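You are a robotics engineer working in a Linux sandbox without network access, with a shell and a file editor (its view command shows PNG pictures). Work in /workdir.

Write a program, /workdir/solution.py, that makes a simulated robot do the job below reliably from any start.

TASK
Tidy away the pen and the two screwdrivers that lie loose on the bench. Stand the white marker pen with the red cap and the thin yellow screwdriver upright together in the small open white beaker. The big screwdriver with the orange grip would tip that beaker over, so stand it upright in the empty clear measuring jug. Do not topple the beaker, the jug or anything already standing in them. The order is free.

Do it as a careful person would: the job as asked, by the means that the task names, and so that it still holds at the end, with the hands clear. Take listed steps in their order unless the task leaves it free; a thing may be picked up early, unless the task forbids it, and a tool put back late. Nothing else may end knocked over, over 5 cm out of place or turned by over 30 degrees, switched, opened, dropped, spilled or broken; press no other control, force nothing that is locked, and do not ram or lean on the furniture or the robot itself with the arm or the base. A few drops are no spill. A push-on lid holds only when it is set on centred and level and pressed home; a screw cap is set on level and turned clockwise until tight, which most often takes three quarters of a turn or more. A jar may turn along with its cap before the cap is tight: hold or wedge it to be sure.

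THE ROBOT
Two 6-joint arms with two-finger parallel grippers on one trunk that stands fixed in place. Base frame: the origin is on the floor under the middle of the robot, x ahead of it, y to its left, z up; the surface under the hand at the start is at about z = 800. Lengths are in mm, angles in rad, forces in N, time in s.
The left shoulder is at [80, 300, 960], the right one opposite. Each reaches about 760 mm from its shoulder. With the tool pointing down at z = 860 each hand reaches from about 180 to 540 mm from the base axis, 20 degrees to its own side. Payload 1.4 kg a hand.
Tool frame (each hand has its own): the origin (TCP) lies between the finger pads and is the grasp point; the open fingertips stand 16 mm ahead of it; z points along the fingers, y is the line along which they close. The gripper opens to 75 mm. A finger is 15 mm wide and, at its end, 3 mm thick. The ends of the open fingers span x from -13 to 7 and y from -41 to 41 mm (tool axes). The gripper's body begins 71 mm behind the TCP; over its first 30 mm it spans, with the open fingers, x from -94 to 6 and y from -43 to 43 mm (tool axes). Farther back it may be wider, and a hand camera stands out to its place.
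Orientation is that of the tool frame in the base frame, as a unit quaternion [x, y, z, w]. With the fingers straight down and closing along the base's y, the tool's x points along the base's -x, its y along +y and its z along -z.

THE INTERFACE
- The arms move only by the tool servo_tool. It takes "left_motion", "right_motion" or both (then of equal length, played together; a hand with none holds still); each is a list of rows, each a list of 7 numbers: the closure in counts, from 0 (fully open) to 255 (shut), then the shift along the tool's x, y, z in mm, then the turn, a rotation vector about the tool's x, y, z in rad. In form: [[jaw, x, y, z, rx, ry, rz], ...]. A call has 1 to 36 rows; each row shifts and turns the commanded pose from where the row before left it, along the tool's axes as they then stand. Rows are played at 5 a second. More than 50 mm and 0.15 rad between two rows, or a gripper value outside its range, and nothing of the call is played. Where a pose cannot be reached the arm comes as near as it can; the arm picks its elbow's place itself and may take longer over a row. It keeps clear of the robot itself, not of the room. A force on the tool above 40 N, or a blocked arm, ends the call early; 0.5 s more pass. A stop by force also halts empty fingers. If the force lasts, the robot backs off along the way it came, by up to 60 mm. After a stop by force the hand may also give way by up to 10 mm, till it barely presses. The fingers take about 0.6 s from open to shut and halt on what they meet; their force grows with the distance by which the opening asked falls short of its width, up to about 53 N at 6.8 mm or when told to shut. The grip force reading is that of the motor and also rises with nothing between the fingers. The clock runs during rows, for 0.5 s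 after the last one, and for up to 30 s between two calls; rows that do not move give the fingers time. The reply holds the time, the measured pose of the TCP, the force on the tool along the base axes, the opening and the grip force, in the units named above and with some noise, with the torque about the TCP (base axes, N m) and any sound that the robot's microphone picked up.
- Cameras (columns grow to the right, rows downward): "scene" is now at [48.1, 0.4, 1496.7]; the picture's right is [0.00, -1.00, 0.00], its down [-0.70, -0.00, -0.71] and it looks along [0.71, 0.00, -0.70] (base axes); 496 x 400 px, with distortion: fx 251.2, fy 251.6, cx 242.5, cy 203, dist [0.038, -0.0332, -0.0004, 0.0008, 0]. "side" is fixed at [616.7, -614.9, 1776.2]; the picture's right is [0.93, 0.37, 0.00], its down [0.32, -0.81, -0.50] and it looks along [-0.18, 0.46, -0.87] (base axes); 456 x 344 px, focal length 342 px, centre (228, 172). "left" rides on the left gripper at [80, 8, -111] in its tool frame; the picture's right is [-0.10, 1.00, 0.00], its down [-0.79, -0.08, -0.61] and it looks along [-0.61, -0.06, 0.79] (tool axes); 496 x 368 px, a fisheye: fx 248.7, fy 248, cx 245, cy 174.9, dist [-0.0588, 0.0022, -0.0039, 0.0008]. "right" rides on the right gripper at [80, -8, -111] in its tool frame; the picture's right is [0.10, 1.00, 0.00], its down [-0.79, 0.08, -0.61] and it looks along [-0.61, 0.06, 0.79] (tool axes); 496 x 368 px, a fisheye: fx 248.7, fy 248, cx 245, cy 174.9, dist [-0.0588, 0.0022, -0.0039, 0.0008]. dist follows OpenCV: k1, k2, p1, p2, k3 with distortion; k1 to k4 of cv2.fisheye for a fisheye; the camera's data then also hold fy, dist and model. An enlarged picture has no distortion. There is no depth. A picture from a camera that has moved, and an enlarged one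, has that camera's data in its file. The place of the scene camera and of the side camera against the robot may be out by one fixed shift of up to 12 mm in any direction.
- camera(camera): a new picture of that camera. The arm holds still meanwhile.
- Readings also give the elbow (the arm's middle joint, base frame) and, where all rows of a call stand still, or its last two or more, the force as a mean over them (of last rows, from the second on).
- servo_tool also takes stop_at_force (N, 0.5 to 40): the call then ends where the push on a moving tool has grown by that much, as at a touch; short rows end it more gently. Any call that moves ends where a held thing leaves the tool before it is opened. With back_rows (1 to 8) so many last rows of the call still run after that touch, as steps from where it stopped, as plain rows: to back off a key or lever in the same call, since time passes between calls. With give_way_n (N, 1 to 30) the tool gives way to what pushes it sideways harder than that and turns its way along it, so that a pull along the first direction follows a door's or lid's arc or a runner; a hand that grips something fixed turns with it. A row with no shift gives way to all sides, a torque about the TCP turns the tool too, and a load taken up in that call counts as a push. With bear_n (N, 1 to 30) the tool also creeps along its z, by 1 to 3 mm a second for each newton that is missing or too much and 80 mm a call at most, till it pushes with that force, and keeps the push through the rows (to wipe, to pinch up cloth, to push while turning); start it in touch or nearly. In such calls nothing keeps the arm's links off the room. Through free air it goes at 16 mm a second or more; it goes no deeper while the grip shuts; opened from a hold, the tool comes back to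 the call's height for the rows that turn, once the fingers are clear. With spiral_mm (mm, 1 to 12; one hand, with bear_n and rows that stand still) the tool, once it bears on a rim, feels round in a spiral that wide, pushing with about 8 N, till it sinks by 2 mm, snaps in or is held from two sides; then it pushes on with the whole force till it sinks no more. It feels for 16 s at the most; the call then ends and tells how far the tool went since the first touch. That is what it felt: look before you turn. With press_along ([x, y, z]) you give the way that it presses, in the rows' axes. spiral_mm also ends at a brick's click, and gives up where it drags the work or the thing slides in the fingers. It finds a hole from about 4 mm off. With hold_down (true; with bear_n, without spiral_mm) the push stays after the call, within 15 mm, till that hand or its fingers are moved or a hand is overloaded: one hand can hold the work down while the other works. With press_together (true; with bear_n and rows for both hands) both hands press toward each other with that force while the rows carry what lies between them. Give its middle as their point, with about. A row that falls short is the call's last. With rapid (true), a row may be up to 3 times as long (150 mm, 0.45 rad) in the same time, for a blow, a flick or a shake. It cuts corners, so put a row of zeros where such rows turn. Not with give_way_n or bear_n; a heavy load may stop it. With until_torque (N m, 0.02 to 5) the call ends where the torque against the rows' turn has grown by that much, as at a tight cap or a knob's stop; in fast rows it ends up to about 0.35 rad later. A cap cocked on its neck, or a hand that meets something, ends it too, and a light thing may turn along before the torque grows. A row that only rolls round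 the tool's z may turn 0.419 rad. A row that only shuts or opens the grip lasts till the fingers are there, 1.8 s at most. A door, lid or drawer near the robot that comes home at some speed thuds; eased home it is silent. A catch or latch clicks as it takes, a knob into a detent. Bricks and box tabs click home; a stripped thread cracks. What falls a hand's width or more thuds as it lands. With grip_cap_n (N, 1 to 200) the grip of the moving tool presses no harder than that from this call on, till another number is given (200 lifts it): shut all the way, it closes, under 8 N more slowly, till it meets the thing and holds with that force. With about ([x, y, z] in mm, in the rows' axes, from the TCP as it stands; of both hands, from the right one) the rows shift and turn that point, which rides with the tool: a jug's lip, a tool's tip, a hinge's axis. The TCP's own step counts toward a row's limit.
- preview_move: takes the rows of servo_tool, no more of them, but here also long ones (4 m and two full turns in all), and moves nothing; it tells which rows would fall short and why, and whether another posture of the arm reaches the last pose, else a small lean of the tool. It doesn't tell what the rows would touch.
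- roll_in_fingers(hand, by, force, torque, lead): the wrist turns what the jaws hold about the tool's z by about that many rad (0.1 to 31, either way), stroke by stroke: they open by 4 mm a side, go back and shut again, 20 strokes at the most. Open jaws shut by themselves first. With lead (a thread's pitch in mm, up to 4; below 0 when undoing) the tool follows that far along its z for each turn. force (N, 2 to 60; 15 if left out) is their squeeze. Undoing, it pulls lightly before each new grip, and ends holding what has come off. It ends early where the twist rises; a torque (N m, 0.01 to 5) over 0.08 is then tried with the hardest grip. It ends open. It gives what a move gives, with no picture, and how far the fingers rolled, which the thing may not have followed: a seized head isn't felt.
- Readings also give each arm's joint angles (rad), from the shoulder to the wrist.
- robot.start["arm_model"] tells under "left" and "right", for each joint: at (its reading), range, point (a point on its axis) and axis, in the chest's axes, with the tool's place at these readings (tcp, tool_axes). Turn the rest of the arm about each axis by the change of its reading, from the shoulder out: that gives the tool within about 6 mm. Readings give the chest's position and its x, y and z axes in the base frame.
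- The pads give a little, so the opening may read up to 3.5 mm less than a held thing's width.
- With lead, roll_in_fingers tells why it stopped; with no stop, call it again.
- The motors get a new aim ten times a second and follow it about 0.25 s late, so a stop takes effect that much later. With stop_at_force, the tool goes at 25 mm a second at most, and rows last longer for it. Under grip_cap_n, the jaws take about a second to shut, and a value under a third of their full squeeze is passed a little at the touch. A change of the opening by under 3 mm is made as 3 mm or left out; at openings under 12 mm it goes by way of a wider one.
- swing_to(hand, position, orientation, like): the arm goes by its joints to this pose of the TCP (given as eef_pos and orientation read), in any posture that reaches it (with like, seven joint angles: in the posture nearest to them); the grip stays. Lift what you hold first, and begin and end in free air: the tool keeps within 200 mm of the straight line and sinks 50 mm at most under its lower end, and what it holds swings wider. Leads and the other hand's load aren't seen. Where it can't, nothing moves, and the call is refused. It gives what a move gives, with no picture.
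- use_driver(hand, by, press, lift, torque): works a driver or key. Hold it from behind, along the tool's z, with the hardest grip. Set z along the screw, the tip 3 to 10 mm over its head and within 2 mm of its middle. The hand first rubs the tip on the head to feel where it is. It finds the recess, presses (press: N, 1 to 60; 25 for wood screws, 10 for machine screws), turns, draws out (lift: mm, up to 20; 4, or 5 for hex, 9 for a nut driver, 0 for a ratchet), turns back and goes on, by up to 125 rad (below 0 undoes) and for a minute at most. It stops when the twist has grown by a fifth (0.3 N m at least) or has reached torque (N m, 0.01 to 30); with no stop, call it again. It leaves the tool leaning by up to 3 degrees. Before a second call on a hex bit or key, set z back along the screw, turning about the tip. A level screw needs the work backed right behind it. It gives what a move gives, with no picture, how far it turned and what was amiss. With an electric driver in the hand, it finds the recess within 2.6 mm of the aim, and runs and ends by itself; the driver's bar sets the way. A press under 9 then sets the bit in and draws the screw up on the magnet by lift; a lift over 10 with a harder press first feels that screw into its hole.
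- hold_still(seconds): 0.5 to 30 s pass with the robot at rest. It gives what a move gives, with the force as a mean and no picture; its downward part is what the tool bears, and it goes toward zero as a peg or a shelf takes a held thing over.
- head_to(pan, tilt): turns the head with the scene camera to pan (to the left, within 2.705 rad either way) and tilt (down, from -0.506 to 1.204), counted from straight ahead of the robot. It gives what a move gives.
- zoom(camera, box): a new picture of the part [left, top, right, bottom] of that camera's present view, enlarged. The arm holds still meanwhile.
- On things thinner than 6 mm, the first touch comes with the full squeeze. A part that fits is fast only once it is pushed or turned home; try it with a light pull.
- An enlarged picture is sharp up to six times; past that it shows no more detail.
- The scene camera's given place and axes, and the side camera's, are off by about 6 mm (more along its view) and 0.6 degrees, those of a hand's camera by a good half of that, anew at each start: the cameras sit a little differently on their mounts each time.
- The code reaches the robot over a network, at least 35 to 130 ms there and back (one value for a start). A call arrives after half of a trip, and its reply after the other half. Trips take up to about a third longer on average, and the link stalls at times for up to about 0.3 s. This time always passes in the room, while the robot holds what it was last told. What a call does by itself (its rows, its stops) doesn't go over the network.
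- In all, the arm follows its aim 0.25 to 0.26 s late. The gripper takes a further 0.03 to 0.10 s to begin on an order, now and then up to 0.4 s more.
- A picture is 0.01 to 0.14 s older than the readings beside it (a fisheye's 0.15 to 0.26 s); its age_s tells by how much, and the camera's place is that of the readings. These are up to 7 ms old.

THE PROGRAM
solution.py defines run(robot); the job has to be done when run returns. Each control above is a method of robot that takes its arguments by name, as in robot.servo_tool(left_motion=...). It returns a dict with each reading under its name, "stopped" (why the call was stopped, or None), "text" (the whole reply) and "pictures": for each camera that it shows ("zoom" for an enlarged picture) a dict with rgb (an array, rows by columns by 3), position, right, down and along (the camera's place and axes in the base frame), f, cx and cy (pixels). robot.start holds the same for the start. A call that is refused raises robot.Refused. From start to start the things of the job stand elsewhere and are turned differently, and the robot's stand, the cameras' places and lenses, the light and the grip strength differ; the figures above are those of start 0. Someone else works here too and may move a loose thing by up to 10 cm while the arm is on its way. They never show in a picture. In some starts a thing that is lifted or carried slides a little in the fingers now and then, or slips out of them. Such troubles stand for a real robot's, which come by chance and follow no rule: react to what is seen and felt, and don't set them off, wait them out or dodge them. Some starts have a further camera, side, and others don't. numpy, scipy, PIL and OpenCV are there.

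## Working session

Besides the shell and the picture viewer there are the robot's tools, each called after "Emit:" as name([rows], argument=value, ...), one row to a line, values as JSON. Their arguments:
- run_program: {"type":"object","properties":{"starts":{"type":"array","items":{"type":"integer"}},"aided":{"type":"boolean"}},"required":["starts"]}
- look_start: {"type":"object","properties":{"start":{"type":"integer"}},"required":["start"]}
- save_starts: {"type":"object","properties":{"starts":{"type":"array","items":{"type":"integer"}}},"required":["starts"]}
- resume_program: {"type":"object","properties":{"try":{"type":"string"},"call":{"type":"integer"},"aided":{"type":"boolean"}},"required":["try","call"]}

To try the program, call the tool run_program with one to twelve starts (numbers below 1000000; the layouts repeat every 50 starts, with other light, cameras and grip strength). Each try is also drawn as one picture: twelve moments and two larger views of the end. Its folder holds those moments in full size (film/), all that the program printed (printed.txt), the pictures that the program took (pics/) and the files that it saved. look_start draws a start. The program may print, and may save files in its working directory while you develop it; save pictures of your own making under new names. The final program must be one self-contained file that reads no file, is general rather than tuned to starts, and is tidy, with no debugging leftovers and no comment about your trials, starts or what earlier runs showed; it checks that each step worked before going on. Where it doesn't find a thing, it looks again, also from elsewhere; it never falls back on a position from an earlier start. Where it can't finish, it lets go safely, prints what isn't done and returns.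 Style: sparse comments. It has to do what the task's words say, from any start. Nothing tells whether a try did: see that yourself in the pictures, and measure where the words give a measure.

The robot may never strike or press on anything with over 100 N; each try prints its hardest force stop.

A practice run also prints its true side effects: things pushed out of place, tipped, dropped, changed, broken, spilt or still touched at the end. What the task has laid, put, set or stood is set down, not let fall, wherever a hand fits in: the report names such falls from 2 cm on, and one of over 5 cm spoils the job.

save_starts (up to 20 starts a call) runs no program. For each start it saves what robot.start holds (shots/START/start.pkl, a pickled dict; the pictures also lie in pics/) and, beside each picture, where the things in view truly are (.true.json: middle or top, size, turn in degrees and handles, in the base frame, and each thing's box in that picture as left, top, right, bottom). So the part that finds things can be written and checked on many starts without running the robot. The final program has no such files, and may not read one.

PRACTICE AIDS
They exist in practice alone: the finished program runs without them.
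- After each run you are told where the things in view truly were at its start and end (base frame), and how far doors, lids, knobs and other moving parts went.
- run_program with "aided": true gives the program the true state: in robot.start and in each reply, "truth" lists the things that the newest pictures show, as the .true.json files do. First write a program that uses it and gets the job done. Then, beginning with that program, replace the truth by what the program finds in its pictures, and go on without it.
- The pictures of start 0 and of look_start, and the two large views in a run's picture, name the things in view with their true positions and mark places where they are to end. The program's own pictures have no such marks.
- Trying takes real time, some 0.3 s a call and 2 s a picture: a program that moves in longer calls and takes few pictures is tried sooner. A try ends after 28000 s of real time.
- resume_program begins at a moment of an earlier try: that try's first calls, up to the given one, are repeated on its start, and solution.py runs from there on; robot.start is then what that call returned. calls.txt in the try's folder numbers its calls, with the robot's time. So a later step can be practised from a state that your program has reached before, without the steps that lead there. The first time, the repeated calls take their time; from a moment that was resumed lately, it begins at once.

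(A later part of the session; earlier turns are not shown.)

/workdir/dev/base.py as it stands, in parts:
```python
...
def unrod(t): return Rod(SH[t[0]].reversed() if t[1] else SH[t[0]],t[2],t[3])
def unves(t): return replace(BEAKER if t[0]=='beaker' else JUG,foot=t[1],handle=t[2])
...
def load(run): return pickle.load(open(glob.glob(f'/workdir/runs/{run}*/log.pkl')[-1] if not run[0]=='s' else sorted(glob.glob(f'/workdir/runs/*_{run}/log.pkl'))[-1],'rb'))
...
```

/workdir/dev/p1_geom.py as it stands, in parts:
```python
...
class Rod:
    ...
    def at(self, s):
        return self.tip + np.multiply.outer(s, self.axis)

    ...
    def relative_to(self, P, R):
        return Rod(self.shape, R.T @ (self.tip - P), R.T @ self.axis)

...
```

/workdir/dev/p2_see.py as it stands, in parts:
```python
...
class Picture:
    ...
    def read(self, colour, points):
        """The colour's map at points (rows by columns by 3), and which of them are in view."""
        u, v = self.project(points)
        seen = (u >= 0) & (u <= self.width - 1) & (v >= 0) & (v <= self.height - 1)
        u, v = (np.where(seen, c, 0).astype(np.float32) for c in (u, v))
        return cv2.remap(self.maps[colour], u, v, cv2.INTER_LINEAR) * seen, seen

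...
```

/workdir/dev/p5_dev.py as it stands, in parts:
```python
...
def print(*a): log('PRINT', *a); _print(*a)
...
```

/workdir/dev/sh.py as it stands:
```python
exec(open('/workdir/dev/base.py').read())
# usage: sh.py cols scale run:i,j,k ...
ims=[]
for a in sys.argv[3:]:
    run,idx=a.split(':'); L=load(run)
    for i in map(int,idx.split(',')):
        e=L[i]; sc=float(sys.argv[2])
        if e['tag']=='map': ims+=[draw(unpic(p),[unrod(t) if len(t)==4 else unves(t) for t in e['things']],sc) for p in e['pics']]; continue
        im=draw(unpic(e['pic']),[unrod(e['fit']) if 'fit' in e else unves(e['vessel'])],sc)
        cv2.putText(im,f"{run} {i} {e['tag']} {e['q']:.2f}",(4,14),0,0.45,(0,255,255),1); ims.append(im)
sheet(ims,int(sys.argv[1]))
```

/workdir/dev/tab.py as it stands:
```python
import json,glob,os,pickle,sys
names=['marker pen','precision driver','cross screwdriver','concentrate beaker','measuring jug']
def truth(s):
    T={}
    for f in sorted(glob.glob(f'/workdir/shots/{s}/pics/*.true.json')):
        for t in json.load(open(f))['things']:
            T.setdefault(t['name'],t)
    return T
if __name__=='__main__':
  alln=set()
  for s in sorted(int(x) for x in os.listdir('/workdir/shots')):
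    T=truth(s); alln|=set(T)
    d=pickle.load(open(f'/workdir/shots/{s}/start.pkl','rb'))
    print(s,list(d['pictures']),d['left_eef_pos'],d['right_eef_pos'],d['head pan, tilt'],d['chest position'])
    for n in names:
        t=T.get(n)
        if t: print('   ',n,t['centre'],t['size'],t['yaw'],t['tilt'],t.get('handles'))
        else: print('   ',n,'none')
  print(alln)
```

View /workdir/dev/m1.png

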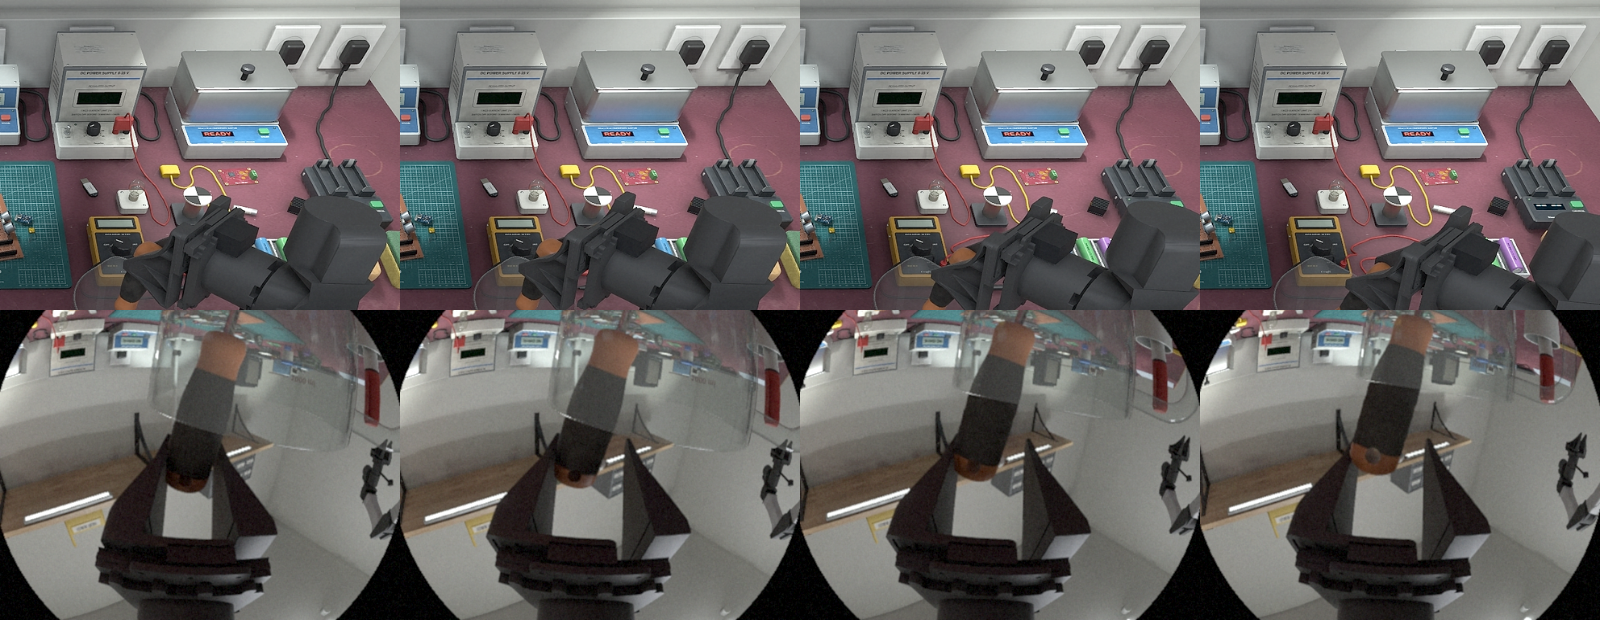

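```bash
cd /workdir/runs; awk '/^\[ 20/,/^\[ 23/' 010_start5/out.txt | cut -c1-200 | head -12; echo ...; awk '/^\[ 623/,/^\[ 73/' 010_start5/out.txt | grep -v "check_vessel beaker q 0.[789]" | cut -c1-200 | head -48; grep -B3 "not between" 010_start5/out.txt | cut -c1-200 | head -4
```

```text
[ 202.1 #154]     come_over thin screwdriver q 0.98 d [ 0.8 -0.4  0. ] dtip [ 0.5 -2.5  0. ] ang 1.5 c [370.6 116.6 805.4] err [ 2.6 -2.4  0.4] #61
[ 203.3 #155] come_over  (2.4s)
[ 209.0 #161] descend height 3.4 off [1.3 0.  3.4] lag [ -0.2  -1.7 -13.4] (0.0s)
[ 209.9 #163]     pick thin screwdriver q 0.96 d [-0.1  0.9  0. ] dtip [-0.1  0.9  0. ] ang 0.0 c [370.5 117.5 809. ] err [ 2.5 -1.5  4. ] #62
[ 211.9 #164] set_opening 0 -> width 10.8 (0.0s)
[ 214.8 #167]     see_in_hand thin screwdriver q 0.84 d [ 0.1  4.3 -0.8] dtip [0.2 5.1 1.2] ang 1.2 c [369.9 117.9 843. ] err [ 1.9 -1.1  5. ] #63
[ 214.8 #167] pick pinch 102.8 at [ 0.  -4.3 13.7] axis [-0.91, 0.01, -0.42] w 10.8 (0.2s)
[ 229.0 #171]     see_in_hand thin screwdriver q 0.66 d [ 0.5 -0.  -0.7] dtip [ 5.1  0.9 -0.2] ang 2.6 c [346.8 -51.  955. ] err [ 6.8 -7.   4. ] #64
[ 229.0 #172]     check_vessel beaker q 0.13 d [-0.9 -2.1  0. ] at [387.7 -83.5 800. ] err [ 7.7 -2.5] #65
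[ 229.0 #174]     find_vessel beaker q 0.40 d [ 0.3 -0.2  0. ] at [275.6 -79.3 800. ] err [-104.4    1.7] #66
[ 229.0 #174] aim_at_vessel SETBACK the beaker is out of sight
[ 229.0 #174] stand SETBACK the beaker is out of sight
...
[ 623.4 #477] descend height 4.1 off [ 0.9 -0.1  4.1] lag [ -0.5  -3.7 -15.4] (0.0s)
[ 624.2 #479]     pick thin screwdriver q 0.96 d [ 1.  -0.5  0. ] dtip [ 1.  -0.6  0. ] ang 0.1 c [376.1 126.8 809.4] err [ 1.1 -1.2  4.4] #166
[ 626.1 #480] set_opening 0 -> width 10.8 (0.0s)
[ 629.0 #483]     see_in_hand thin screwdriver q 0.84 d [0.4 3.6 0.1] dtip [ 0.5  4.9 -0.4] ang 0.8 c [376.1 129.9 843. ] err [ 1.1 -1.1  5. ] #167
[ 629.0 #483] pick pinch 105.4 at [ 0.  -3.6 12.8] axis [-0.9, 0.01, -0.45] w 10.8 (0.2s)
[ 648.2 #490]     see_in_hand thin screwdriver q 0.74 d [ 0.2  0.6 -2.1] dtip [ 7.7 -4.  -3.6] ang 4.8 c [377.1 -62.3 961.2] err [ 7.1 -9.3  2.2] #168
[ 648.2 #491]     see_over_vessel thin screwdriver q 0.38 d [5.4 6.5 0. ] dtip [1.1 9.2 1.2] ang 2.8 c [376.6 -52.8 958.5] err [ 6.6  0.2 -0.5] #170
[ 651.7 #495]     see_in_hand thin screwdriver q 0.77 d [ 0.7 -0.7  5.8] dtip [ 4.9 -1.7  5.1] ang 2.3 c [404.  -83.1 954.2] err [ 4.  -7.1  5.2] #171
[ 651.7 #496]     see_over_vessel thin screwdriver q 0.36 d [-4.3  1.6  0. ] dtip [ 0.8 -0.5 -1. ] ang 3.1 c [399.5 -81.5 950.2] err [-0.5 -5.5  1.2] #173
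[ 658.2 #504]     see_in_hand thin screwdriver q 0.77 d [ 1.3 -1.   2.8] dtip [ 1.1 -0.7  2.8] ang 0.2 c [405.1 -83.3 953.2] err [ 3.1 -7.3  3.2] #174
[ 658.2 #505]     see_over_vessel thin screwdriver q 0.50 d [ 1.4 -1.   0. ] dtip [ 3.2 -1.5 -0.3] ang 1.0 c [406.  -83.5 949.9] err [ 4.  -7.5 -0.1] #176
[ 661.4 #509]     see_in_hand thin screwdriver q 0.81 d [ 1.4 -0.7  2.4] dtip [ 3.8 -2.8  1.8] ang 1.7 c [405.2 -83.4 951.2] err [ 6.2 -9.4  2.2] #177
[ 661.4 #510]     see_over_vessel thin screwdriver q 0.55 d [-2.   1.4  0. ] dtip [ 2.5  0.8 -0.7] ang 2.5 c [402.5 -80.6 948.1] err [ 3.5 -6.6 -0.9] #179
[ 667.0 #517]     see_in_hand thin screwdriver q 0.76 d [ 1.2 -0.2  4. ] dtip [-0.4 -2.8  4. ] ang 1.6 c [403.4 -83.6 952.7] err [ 5.4 -8.6  2.7] #180
[ 667.0 #518]     see_over_vessel thin screwdriver q 0.67 d [-10.1   3.    0. ] dtip [11.2 -3.6 -1.9] ang 12.0 c [401.2 -81.9 948.3] err [ 3.2 -6.9 -1.7] #182
[ 671.3 #522]     see_in_hand thin screwdriver q 0.76 d [-0.4  1.  -2.3] dtip [  1.2 -11.4  -3.3] ang 6.5 c [403.7 -86.9 946.1] err [ 12.7 -14.9  -6.9] #183
[ 671.3 #523]     see_over_vessel thin screwdriver q 0.94 d [-6.4  2.3  0. ] dtip [23.6 -5.5 -1.7] ang 15.7 c [409.  -82.9 941.3] err [ 18.  -10.9 -11.7] #185
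[ 671.3 #523] aim_at_vessel SETBACK the thin screwdriver doesn't come to rest over the beaker
[ 684.1 #529]     see_in_hand thin screwdriver q 0.78 d [ 0.4 -0.4 -2.8] dtip [  8.3 -15.2  -4.7] ang 8.1 c [ 396.4 -127.6  959.7] err [ 15.4   7.4 -19.3] #186
[ 684.1 #530]     see_over_vessel thin screwdriver q 0.05 d [  7.3 -17.5   0. ] dtip [ 29.  -36.1  -2.4] ang 13.5 c [ 408.9 -145.8  956. ] err [ 27.9 -10.8 -23. ] #188
[ 693.7 #540]     see_in_hand thin screwdriver q 0.81 d [-0.2  1.5  5.4] dtip [  1.8 -18.6   4.3] ang 9.2 c [ 418.9 -104.2  955.7] err [ 15.9   0.8 -18.3] #189
[ 693.7 #541]     see_over_vessel thin screwdriver q 0.96 d [ 7.3 -8.1  0. ] dtip [ 29.3 -46.6  -0.2] ang 21.1 c [ 435.8 -122.1  951.4] err [ 32.8 -17.1 -22.6] #191
[ 698.2 #544]     see_in_hand thin screwdriver q 0.48 d [0.4 1.2 4.1] dtip [-2.4 11.3  6.1] ang 4.9 c [416.8 -90.9 954.6] err [ 20.8   4.1 -22.4] #192
[ 698.2 #545]     see_over_vessel thin screwdriver q 0.98 d [6.7 2.3 0. ] dtip [ 10.6 -17.2  -1. ] ang 9.4 c [ 426.3 -103.9  949.2] err [ 30.3  -8.9 -27.8] #194
[ 704.9 #552]     see_in_hand thin screwdriver q 0.35 d [ 2.5 -1.  14.7] dtip [-12.1  17.3  22. ] ang 11.2 c [411.3 -88.8 966.9] err [ 17.3   2.2 -12.1] #195
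[ 704.9 #553]     see_over_vessel thin screwdriver q 0.98 d [ 4.4 -2.2  0. ] dtip [  5.2 -10.   -0.8] ang 3.7 c [ 420.6 -102.5  948.3] err [ 26.6 -11.5 -30.7] #197
[ 708.2 #557]     see_in_hand thin screwdriver q 0.05 d [ 2.1 -0.8 12.3] dtip [-5.   4.1 14.4] ang 4.0 c [416.6 -95.1 962.9] err [ 21.6  -7.1 -17.1] #198
[ 708.2 #558]     see_over_vessel thin screwdriver q 0.98 d [-0.4  1.1  0. ] dtip [-0.  -1.9 -0.4] ang 1.4 c [417.8 -97.  949.4] err [ 22.8  -9.  -30.6] #200
[ 708.2 #558] aim_at_vessel pinch 125.7 droop 4.0 cost 1.62 spot [ 0. 14.  3.] axis [0.17, -0.12, 0.98] way [0.06, -0.11, 1.0] z [0.27, 0.55, -0.79] shift [ 11.2 -12.2   0. ] (1.3s)
[ 719.1 #569] descend height -8.0 off [-0.4  1.4 -8. ] lag [-0.6  0.1 -4. ] (0.0s)
[ 720.0 #571]     check_vessel beaker q 0.44 d [22.9  4.3  0. ] at [407.1 -82.9 800. ] err [-12.9  -0.9] #201
[ 723.8 #572] lower_in SETBACK the beaker has moved
[ 730.7 #577]     see_in_hand thin screwdriver q 0.10 d [-2.3  2.8 13.7] dtip [-18.4  -4.7  14.2] ang 8.1 c [377.  -96.3 977.9] err [20.  -2.3 -9.1] #202
[  29.6 #22] come_over  (1.7s)
[  36.8 #30] descend height -2.2 off [-0.8  0.1 -2.2] lag [ -0.1   1.9 -13. ] (0.0s)
[  37.6 #32]     pick marker pen q 0.00 d [-0.6  1.2  0. ] dtip [-0.5  1.2  0. ] ang 0.1 c [380.2 271.6 806.9] err [-56.8 -69.4  -1.1] #11
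[  37.6 #32] pick SETBACK the marker pen is not between the fingers
```

```bash
cd /workdir/dev; python sh.py 4 0.75 010_start5:65,170,173,179,182,185,188,191,171,183,186,195
```

```text
(no output)
```

View /workdir/dev/m1.png

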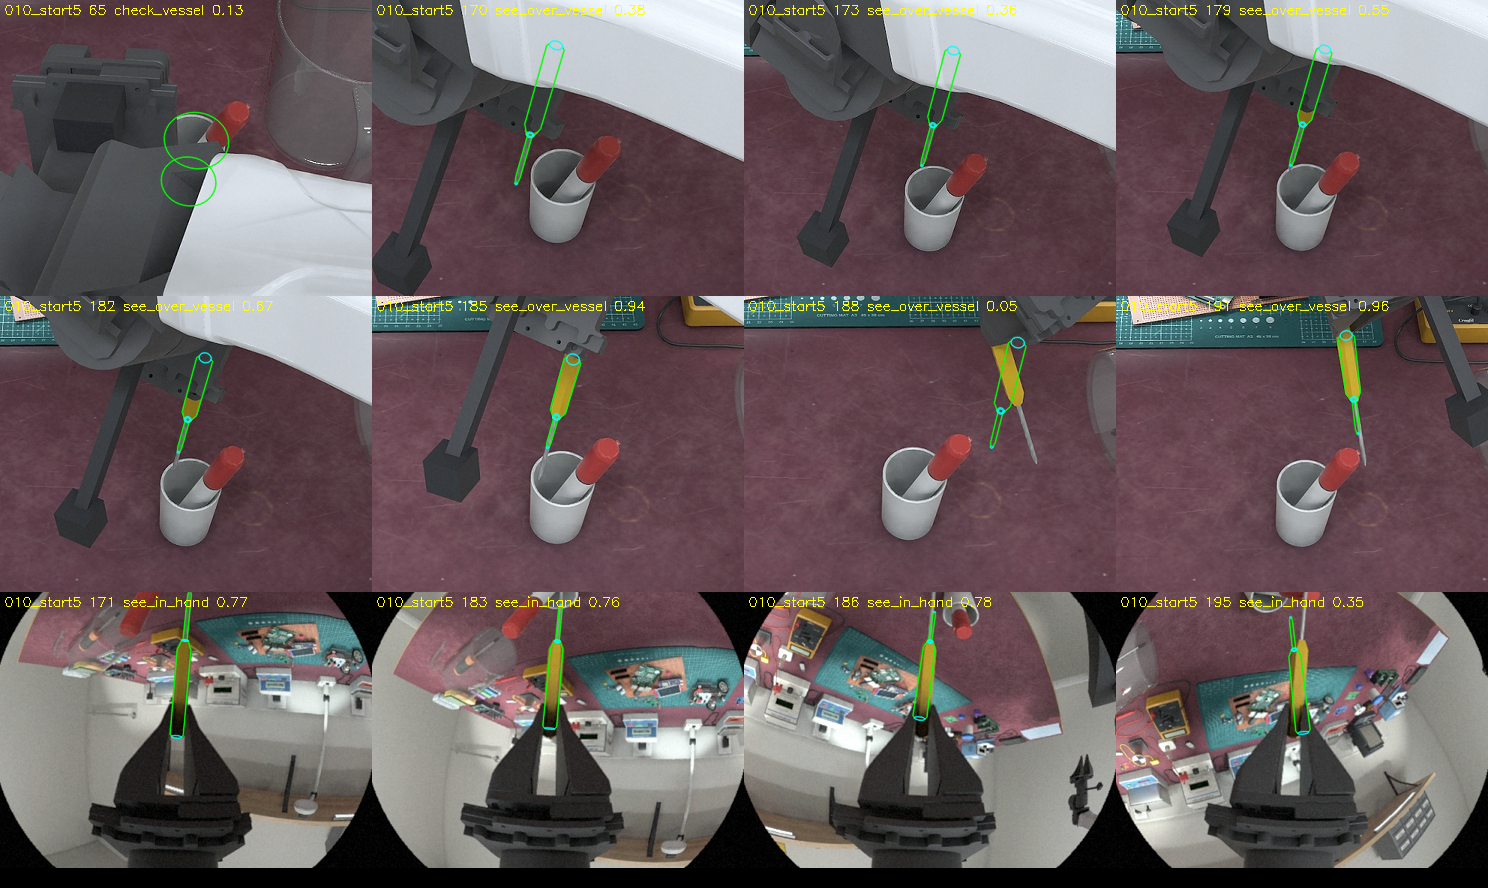

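```bash
cd /workdir/runs; grep -E "aim_at|descend|SETB|choose|check_vessel jug" 010_start2/out.txt | awk -F'[[ ]+' '$2>300' | cut -c1-210 | tail -32; cd ../dev; cat > inh.py <<'EOF'
exec(open('/workdir/dev/base.py').read())
TN={'marker pen':'marker pen','thin screwdriver':'precision driver','big screwdriver':'cross screwdriver'}
for run in sys.argv[1:]:
  L=load(run); print(run)
  for i,e in enumerate(L):
    if e['tag'] in('see_in_hand',) and e['t']<float(__import__('os').environ.get('T',1e9)):
        r=unrod(e['fit']); t=e['truth'].get(TN[r.shape.name]); c=np.array(t['centre'])
        h=min(e['arms'],key=lambda h:np.linalg.norm(e['arms'][h][0]-c)); P,R,w=e['arms'][h]
        f=r.relative_to(P,R)
        print(i,round(e['t']),r.shape.name[:5],h,'w',w,'true c',R.T@(c-P),'fit c',f.at(r.shape.length/2),'pinch %.1f'%f.pinch,'ax',np.round(f.axis,2).tolist(),'q %.2f'%e['q'],'vert %.2f'%r.axis[2])
EOF
T=120 python inh.py 010_start5
```

```text
[ 493.8 #428]     check_vessel jug q 0.86 d [-1.2  2.   0. ] at [ 452.3 -118.2  800. ] err [-6.8  1.6] #142
[ 500.4 #438]     check_vessel jug q 0.87 d [-0.   0.4  0. ] at [ 455.  -120.2  800. ] err [-4.2 -0.4] #145
[ 500.4 #438] aim_at_vessel pinch 179.9 droop 4.0 cost 0.11 spot [-3.5 -2.   5. ] axis [0.24, 0.14, 0.96] way [0.02, 0.01, 1.0] z [0.42, 0.84, -0.35] shift [-0.2  7.4  0. ] (0.9s)
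[ 513.1 #451] descend height 16.1 off [ 0.9  2.1 16.1] lag [  2.2  -0.6 -16.3] (0.1s)
[ 518.2 #452] lower_in SETBACK the big screwdriver met something on its way into the jug
[ 520.1 #456]     check_vessel jug q 0.86 d [ 0.7 -0.6  0. ] at [ 453.5 -117.8  800. ] err [-7.7  2.2] #148
[ 526.2 #465]     check_vessel jug q 0.89 d [-1.3  1.1  0. ] at [ 455.3 -119.6  800. ] err [-5.8  0.5] #151
[ 529.4 #470]     check_vessel jug q 0.87 d [-0.3  0.1  0. ] at [ 451.9 -116.3  800. ] err [-9.2  3.8] #154
[ 536.4 #480]     check_vessel jug q 0.86 d [ 0.9 -1.   0. ] at [ 454.6 -118.2  800. ] err [-6.6  1.8] #157
[ 536.4 #480] aim_at_vessel pinch 179.3 droop 4.0 cost 0.14 spot [-3.5 -2.   5. ] axis [0.24, 0.14, 0.96] way [0.02, 0.01, 1.0] z [0.44, 0.84, -0.32] shift [1.9 5.9 0. ] (1.3s)
[ 548.8 #493] descend height 15.6 off [ 1.8  1.8 15.6] lag [  1.3  -0.3 -16. ] (0.1s)
[ 554.0 #494] lower_in SETBACK the big screwdriver met something on its way into the jug
[ 554.0 #494] stand SETBACK the big screwdriver met something on its way into the jug
[ 577.6 #509] descend height 0.0 off [ 1.1 -1.   0. ] lag [ -1.5   5.4 -13. ] (0.0s)
[ 585.5 #521] choose_grasp big screwdriver right turned=False slant 5 cost 0.00 later 0.77 lay None (1.0s)
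[ 603.8 #537] descend height 0.1 off [ 0.6 -0.5  0.1] lag [ -0.4   3.1 -16.1] (0.0s)
[ 622.8 #549]     check_vessel jug q 0.87 d [0.2 0.5 0. ] at [ 455.4 -128.   800. ] err [-5.8 -7.9] #176
[ 626.8 #555]     check_vessel jug q 0.87 d [-0.8  0.2  0. ] at [ 452.2 -116.7  800. ] err [-8.9  3.3] #179
[ 632.1 #563]     check_vessel jug q 0.83 d [ 3.2 -2.4  0. ] at [ 454.2 -118.   800. ] err [-7.   2.1] #182
[ 632.1 #563] aim_at_vessel pinch 179.2 droop 4.0 cost 0.13 spot [-3.5 -2.   5. ] axis [0.24, 0.14, 0.96] way [0.02, 0.01, 1.0] z [0.42, 0.82, -0.4] shift [1.  6.5 0. ] (1.1s)
[ 644.8 #576] descend height 17.0 off [ 2.4  2.6 17. ] lag [  0.2  -1.3 -20.6] (0.0s)
[ 650.2 #577] lower_in SETBACK the big screwdriver met something on its way into the jug
[ 652.0 #581]     check_vessel jug q 0.85 d [-1.7  1.9  0. ] at [ 454.5 -118.1  800. ] err [-7.6  2.2] #185
[ 659.6 #592]     check_vessel jug q 0.84 d [ 1.9 -1.8  0. ] at [ 457.9 -121.8  800. ] err [-4.2 -1.5] #188
[ 659.6 #592] aim_at_vessel pinch 179.4 droop 4.0 cost 0.13 spot [-3.5 -2.   5. ] axis [0.24, 0.14, 0.96] way [0.02, 0.01, 1.0] z [0.43, 0.84, -0.33] shift [2.4 5.8 0. ] (0.7s)
[ 672.1 #605] descend height 15.6 off [ 1.7  2.7 15.6] lag [  0.4  -1.8 -18.4] (0.0s)
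[ 677.4 #606] lower_in SETBACK the big screwdriver met something on its way into the jug
[ 679.2 #610]     check_vessel jug q 0.83 d [-0.4  0.5  0. ] at [ 457.4 -120.   800. ] err [-4.7  0.3] #191
[ 682.7 #615]     check_vessel jug q 0.86 d [-1.   0.7  0. ] at [ 456.6 -120.8  800. ] err [-5.5 -0.5] #194
[ 682.7 #615] aim_at_vessel pinch 179.1 droop 4.0 cost 0.17 spot [-3.5 -2.   5. ] axis [0.24, 0.14, 0.96] way [0.02, 0.01, 1.0] z [0.24, 0.93, -0.28] shift [-1.   8.2  0. ] (0.6s)
[ 695.0 #628] descend height 13.3 off [-0.4  1.2 13.3] lag [  1.    0.1 -18.1] (0.0s)
[ 695.8 #630]     check_vessel jug q 0.86 d [ 0.8 -2.1  0. ] at [ 453.8 -119.1  800. ] err [-8.3  1.2] #196
010_start5
23 74 marke left w 17.0 true c [45.   1.8 16.9] fit c [49.   2.3 18.2] pinch 117.4 ax [-0.98, 0.0, -0.19] q 1.00 vert -0.02
24 83 marke left w 16.8 true c [54.8  2.7 11.1] fit c [48.5  2.1 17.5] pinch 116.7 ax [-0.99, -0.0, -0.17] q 0.49 vert 0.97
27 87 marke left w 16.8 true c [62.8  5.1 13.1] fit c [48.7  2.3 17.8] pinch 117.0 ax [-0.98, -0.01, -0.18] q 0.55 vert 0.98
30 90 marke left w 16.8 true c [62.   4.7 14.1] fit c [48.1  1.8 17.9] pinch 116.5 ax [-0.98, 0.0, -0.18] q 0.55 vert 0.98
33 97 marke left w 16.8 true c [60.7  3.8 15.1] fit c [48.4  2.1 17.4] pinch 116.6 ax [-0.99, -0.01, -0.17] q 0.51 vert 0.98
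36 101 marke left w 16.8 true c [66.3  4.5 14.8] fit c [48.1  2.5 18.7] pinch 116.5 ax [-0.98, 0.0, -0.19] q 0.61 vert 0.98
```

```bash
cd /workdir/dev; grep -E "aim_at|descend|SETB|choose|check_vessel jug" ../runs/010_start2/out.txt | awk -F'[[ ]+' '$2>300 && $2<495' | cut -c1-180 | head -20; python - <<'EOF'
exec(open('/workdir/dev/base.py').read())
L=load('010_start2'); print(L[196]['truth']['cross screwdriver'], L[196]['truth']['measuring jug'])
EOF
python sh.py 4 0.75 010_start5:23,24,30,36,32,38 010_start2:195,196
```

```text
[ 315.4 #262]     check_vessel jug q 0.92 d [ 0.2 -0.2  0. ] at [ 444.7 -130.8  800. ] err [ 0.4 -9.9] #93
[ 320.9 #270]     check_vessel jug q 0.91 d [0.4 1.2 0. ] at [ 441.6 -119.6  800. ] err [-2.7  1.3] #96
[ 328.0 #280]     check_vessel jug q 0.92 d [ 0.1 -0.3  0. ] at [ 441.2 -118.9  800. ] err [-3.2  2. ] #99
[ 328.0 #280] aim_at_vessel pinch 180.5 droop 4.0 cost 0.14 spot [-3.5 -2.   5. ] axis [0.24, 0.14, 0.96] way [0.02, 0.01, 1.0] z [0.43, 0.83, -0.37] shift [-0.9  7.7  0. ] (1.2s)
[ 340.8 #293] descend height 16.9 off [ 2.7  2.5 16.9] lag [ -0.4  -2.2 -17.2] (0.0s)
[ 346.1 #294] lower_in SETBACK the big screwdriver met something on its way into the jug
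[ 348.0 #298]     check_vessel jug q 0.83 d [1.6 1.2 0. ] at [ 442.5 -118.1  800. ] err [-4.7  4.7] #102
[ 352.6 #303]     check_vessel jug q 0.88 d [ 2.6 -1.4  0. ] at [ 449.6 -122.5  800. ] err [2.4 0.3] #105
[ 355.0 #307]     check_vessel jug q 0.92 d [-0.  -0.5  0. ] at [ 451.  -120.4  800. ] err [3.8 2.4] #108
[ 355.0 #307] aim_at_vessel pinch 180.0 droop 4.0 cost 0.13 spot [-4.  0.  5.] axis [0.27, 0.0, 0.96] way [0.03, 0.0, 1.0] z [0.76, 0.6, -0.24] shift [4.8 7.4 0. ] (1.0s)
[ 367.4 #320] descend height 24.0 off [ 4.3  2.3 24. ] lag [ -1.7  -2.3 -17.2] (0.0s)
[ 372.4 #321] lower_in SETBACK the big screwdriver met something on its way into the jug
[ 377.0 #326]     check_vessel jug q 0.91 d [ 2.5 -4.1  0. ] at [ 453.2 -124.4  800. ] err [3.2 1.4] #111
[ 382.0 #331]     check_vessel jug q 0.92 d [ 0.7 -0.9  0. ] at [ 447.6 -126.5  800. ] err [-2.4 -0.7] #114
[ 384.0 #335]     check_vessel jug q 0.92 d [-0.7  0.3  0. ] at [ 455.7 -125.6  800. ] err [5.6 0.2] #117
[ 384.0 #335] aim_at_vessel pinch 180.7 droop 4.0 cost 0.11 spot [-4.  0.  5.] axis [0.27, 0.0, 0.96] way [0.03, 0.0, 1.0] z [0.76, 0.6, -0.26] shift [6.4 4.8 0. ] (0.9s)
[ 396.6 #348] descend height 22.8 off [ 3.2  2.9 22.8] lag [ -0.1  -3.1 -14.7] (0.0s)
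[ 401.5 #349] lower_in SETBACK the big screwdriver met something on its way into the jug
[ 401.5 #349] stand SETBACK the big screwdriver met something on its way into the jug
[ 423.2 #363] descend height -0.4 off [ 0.8 -0.4 -0.4] lag [ -2.5   2.9 -12.6] (0.0s)
{'name': 'cross screwdriver', 'centre': [482.0, -113.0, 904.0], 'size': [204.0, 34.0, 31.0], 'yaw': -145.0, 'tilt': 76, 'foot_top_z': [800.0, 1008.0], 'handles': [[496.0, -103.0, 958.0]]} {'name': 'measuring jug', 'centre': [476.0, -122.0, 872.0], 'size': [173.0, 120.0, 145.0], 'yaw': -7.0, 'tilt': 0, 'foot_top_z': [800.0, 945.0], 'handles': [[556.0, -131.0, 880.0]]}
```

View /workdir/dev/m1.png

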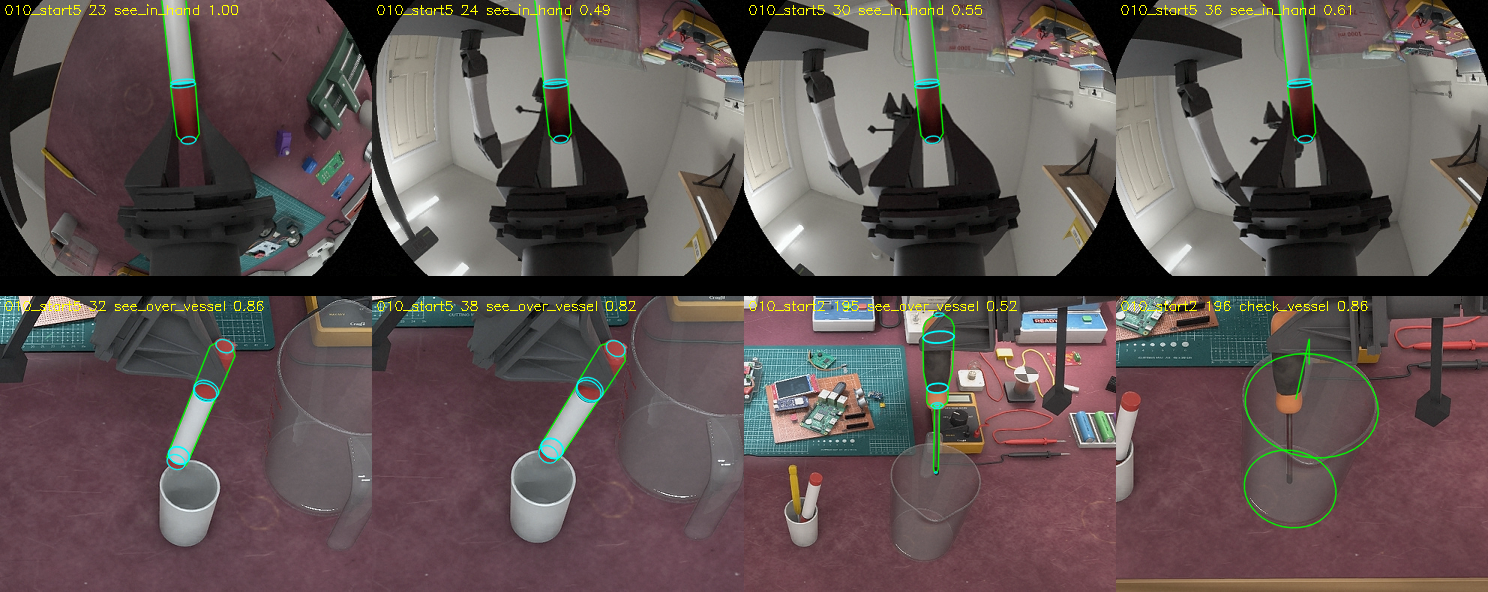

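```bash
cd /workdir/dev; cat > dr.py <<'EOF'
exec(open('/workdir/dev/base.py').read())
TN={'marker pen':'marker pen','thin screwdriver':'precision driver','big screwdriver':'cross screwdriver'}
for run in sys.argv[1:]:
  L=load(run); last=None
  for i,e in enumerate(L):
    if e['tag']=='see_in_hand' and i+2<len(L) and L[i+2]['tag']=='see_over_vessel' and e['q']>.4:
        r=unrod(e['fit']); t=L[i+2]['truth'].get(TN[r.shape.name]); c=np.array(t['centre'])
        h=min(e['arms'],key=lambda h:np.linalg.norm(e['arms'][h][0]-c)); P,R,w=e['arms'][h]
        key=(r.shape.name,h)
        if key!=last: print('\n',run,r.shape.name[:5],h,'z',np.round(R[:,2],1).tolist(),end=': ')
        last=key; print('%.0f'%(r.at(r.shape.length/2)-c)[2],end=' ')
print()
EOF
python dr.py 008_start13 008_start2 009_start13 009_start21 010_start13 010_start2 010_start21 010_start5
```

```text
 008_start13 marke left z [0.3, -0.9, -0.2]: 1 1 
 008_start13 thin  left z [0.3, -0.9, -0.3]: -45 -43 -43 
 008_start2 marke left z [0.3, -0.9, -0.2]: 9 9 11 
 008_start2 thin  left z [0.1, -0.9, -0.4]: 8 10 
 008_start2 marke left z [0.5, -0.9, -0.1]: 10 
 009_start13 marke left z [0.5, -0.8, -0.4]: 1 1 
 009_start13 big s right z [0.7, 0.3, -0.6]: 1 1 
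 009_start21 marke left z [0.3, -0.9, -0.3]: 3 6 
 010_start13 marke left z [0.4, -0.8, -0.5]: 2 1 
 010_start13 thin  left z [0.1, -0.9, -0.4]: 8 10 
 010_start13 big s right z [0.8, 0.5, -0.4]: 2 2 
 010_start2 marke left z [0.5, -0.8, -0.3]: 9 9 
 010_start2 thin  left z [0.6, -0.6, -0.5]: 11 11 
 010_start2 big s right z [0.4, 0.8, -0.3]: 17 17 18 17 22 24 15 23 22 17 17 17 18 17 19 20 19 17 17 19 17 18 17 16 
 010_start21 marke left z [0.3, -0.9, -0.3]: 3 5 4 
 010_start21 thin  left z [0.1, -0.9, -0.5]: 2 3 3 
 010_start21 big s right z [0.2, 0.9, -0.3]: 7 3 3 2 
 010_start5 marke left z [-0.3, -0.9, -0.3]: 4 11 12 11 15 
 010_start5 big s right z [0.5, 0.9, -0.2]: 3 1 2 
 010_start5 thin  right z [0.6, -0.5, -0.6]: 2 5 3 2 3 -7 -19 -18 -22 
```

```bash
cd /workdir/dev; awk '/^\[  8[0-9]/,/^\[ 11[0-9]/' ../runs/010_start5/out.txt | cut -c1-200 | head -24; python - <<'EOF'
exec(open('/workdir/dev/base.py').read())
L=load('010_start5')
for i in (26,29,32,35,38):
    r=unrod(L[i]['fit']); v=unves(L[i-1]['vessel']); t=L[i]['truth']; print(i,'fit tip-rim',r.tip-v.rim,'axis',r.axis*100, t['marker pen'], t['concentrate beaker']['centre'])
EOF
```

```text
[  82.7 #64]     see_in_hand marker pen q 0.49 d [-0.4 -0.4  0.6] dtip [0.8 1.7 0.9] ang 1.2 c [417.6 -49.8 962.8] err [-2.4 -7.8  3.8] #24
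[  82.7 #65]     check_vessel beaker q 0.99 d [-0.  -0.3  0. ] at [393.7 -71.5 800. ] err [9.7 2.5] #25
[  82.7 #65]     see_over_vessel marker pen q 0.95 d [15.8 12.4  0. ] dtip [ 3.9 11.7  1.7] ang 5.9 c [427.9 -37.6 959.6] err [7.9 4.4 0.6] #26
[  86.6 #69]     see_in_hand marker pen q 0.55 d [-0.9 -1.   3.5] dtip [12.4  2.9  3.7] ang 6.6 c [406.1 -84.2 956.4] err [-3.9 -9.2 11.4] #27
[  86.6 #70]     check_vessel beaker q 0.98 d [-1.2 -0.1  0. ] at [376.7 -84.  800. ] err [ -7.3 -10. ] #28
[  86.6 #70]     see_over_vessel marker pen q 0.87 d [-6.   2.5  0. ] dtip [-2.   4.9  0.1] ang 2.3 c [396.8 -81.4 952.6] err [-13.2  -6.4   7.6] #29
[  89.8 #74]     see_in_hand marker pen q 0.55 d [-0.6 -0.9  4.4] dtip [7.3 0.1 4.1] ang 3.8 c [404.6 -85.2 954.8] err [-3.4 -8.2 11.8] #30
[  89.8 #75]     check_vessel beaker q 0.92 d [ 1.  -0.1  0. ] at [383.6 -86.6 800. ] err [ -0.4 -12.6] #31
[  89.8 #75]     see_over_vessel marker pen q 0.86 d [-2.5 -1.   0. ] dtip [-1.2 -1.2 -0.2] ang 0.7 c [399.8 -85.9 950.9] err [-8.2 -8.9  7.9] #32
[  89.8 #75] aim_at_vessel pinch 120.5 droop 4.0 cost 0.11 spot [-2.   3.5  3. ] axis [0.1, -0.18, 0.98] way [0.03, -0.05, 1.0] z [-0.14, -0.92, -0.36] shift [ 10.4 -16.6   0. ] (1.2s)
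[  93.2 #78] descend height 74.5 off [10.4 -1.7 74.5] lag [-6.6  2.7 -8.2] (0.0s)
[  94.8 #79] lower_in SETBACK the marker pen met something on its way into the beaker
[  96.9 #82]     see_in_hand marker pen q 0.51 d [-0.7 -1.   3.7] dtip [7.1 1.7 3.6] ang 3.9 c [403.3 -64.5 959.7] err [-1.7 -6.5 10.7] #33
[  96.9 #83]     check_vessel beaker q 0.99 d [-6.2 -3.4  0. ] at [380. -89. 800.] err [  2. -11.] #34
[  96.9 #83]     see_over_vessel marker pen q 0.90 d [ 8.7 -4.3  0. ] dtip [ 6.2 -3.9  0.4] ang 1.3 c [407.1 -67.  946.8] err [ 2.1 -9.  -2.2] #35
[ 101.4 #88]     see_in_hand marker pen q 0.61 d [-1.5 -3.4 13.1] dtip [ 8.4 -3.3 13.5] ang 4.4 c [ 382.7 -107.3  966.1] err [ -4.3 -10.3  15.1] #36
[ 101.4 #89]     check_vessel beaker q 0.91 d [-0.5  0.4  0. ] at [370.8 -84.3 800. ] err [-7.2 -6.3] #37
[ 101.4 #89]     see_over_vessel marker pen q 0.82 d [-2.4  2.4  0. ] dtip [-1.3  3.8  0.3] ang 0.9 c [ 377.5 -101.   953.1] err [-9.5 -4.   2.1] #38
[ 101.4 #89] aim_at_vessel pinch 129.9 droop 13.5 cost 0.00 spot [0. 4. 3.] axis [0.0, -0.21, 0.98] way [0.0, -0.06, 1.0] z [-0.1, -0.91, -0.39] shift [  4.2 -14.7   0. ] (0.8s)
[ 111.3 #99] descend height 3.8 off [ 1.6 -2.6  3.8] lag [ -1.4   3.4 -14.2] (0.0s)
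26 fit tip-rim [20.9 46.2 26.5] axis [ 19.8 -18.2  96.3] {'name': 'marker pen', 'centre': [420.0, -42.0, 959.0], 'size': [135.0, 20.0, 18.0], 'yaw': -44.0, 'tilt': 88, 'foot_top_z': [891.0, 1027.0]} [384.0, -74.0, 834.0]
29 fit tip-rim [15.5 16.2 18.6] axis [  6.9 -20.   97.7] {'name': 'marker pen', 'centre': [410.0, -75.0, 945.0], 'size': [135.0, 20.0, 18.0], 'yaw': -71.0, 'tilt': 96, 'foot_top_z': [876.0, 1014.0]} [384.0, -74.0, 834.0]
32 fit tip-rim [10.4 12.6 16.7] axis [  8.4 -17.7  98.1] {'name': 'marker pen', 'centre': [408.0, -77.0, 943.0], 'size': [135.0, 20.0, 18.0], 'yaw': -63.0, 'tilt': 94, 'foot_top_z': [874.0, 1011.0]} [384.0, -74.0, 834.0]
35 fit tip-rim [17.9 35.2 13.2] axis [ 13.7 -19.5  97.1] {'name': 'marker pen', 'centre': [405.0, -58.0, 949.0], 'size': [135.0, 20.0, 18.0], 'yaw': -57.0, 'tilt': 93, 'foot_top_z': [881.0, 1018.0]} [378.0, -78.0, 834.0]
38 fit tip-rim [ 7.6 -2.1 19.2] axis [ -1.4 -21.6  97.6] {'name': 'marker pen', 'centre': [387.0, -97.0, 951.0], 'size': [135.0, 20.0, 18.0], 'yaw': -97.0, 'tilt': 100, 'foot_top_z': [882.0, 1020.0]} [378.0, -78.0, 834.0]
```

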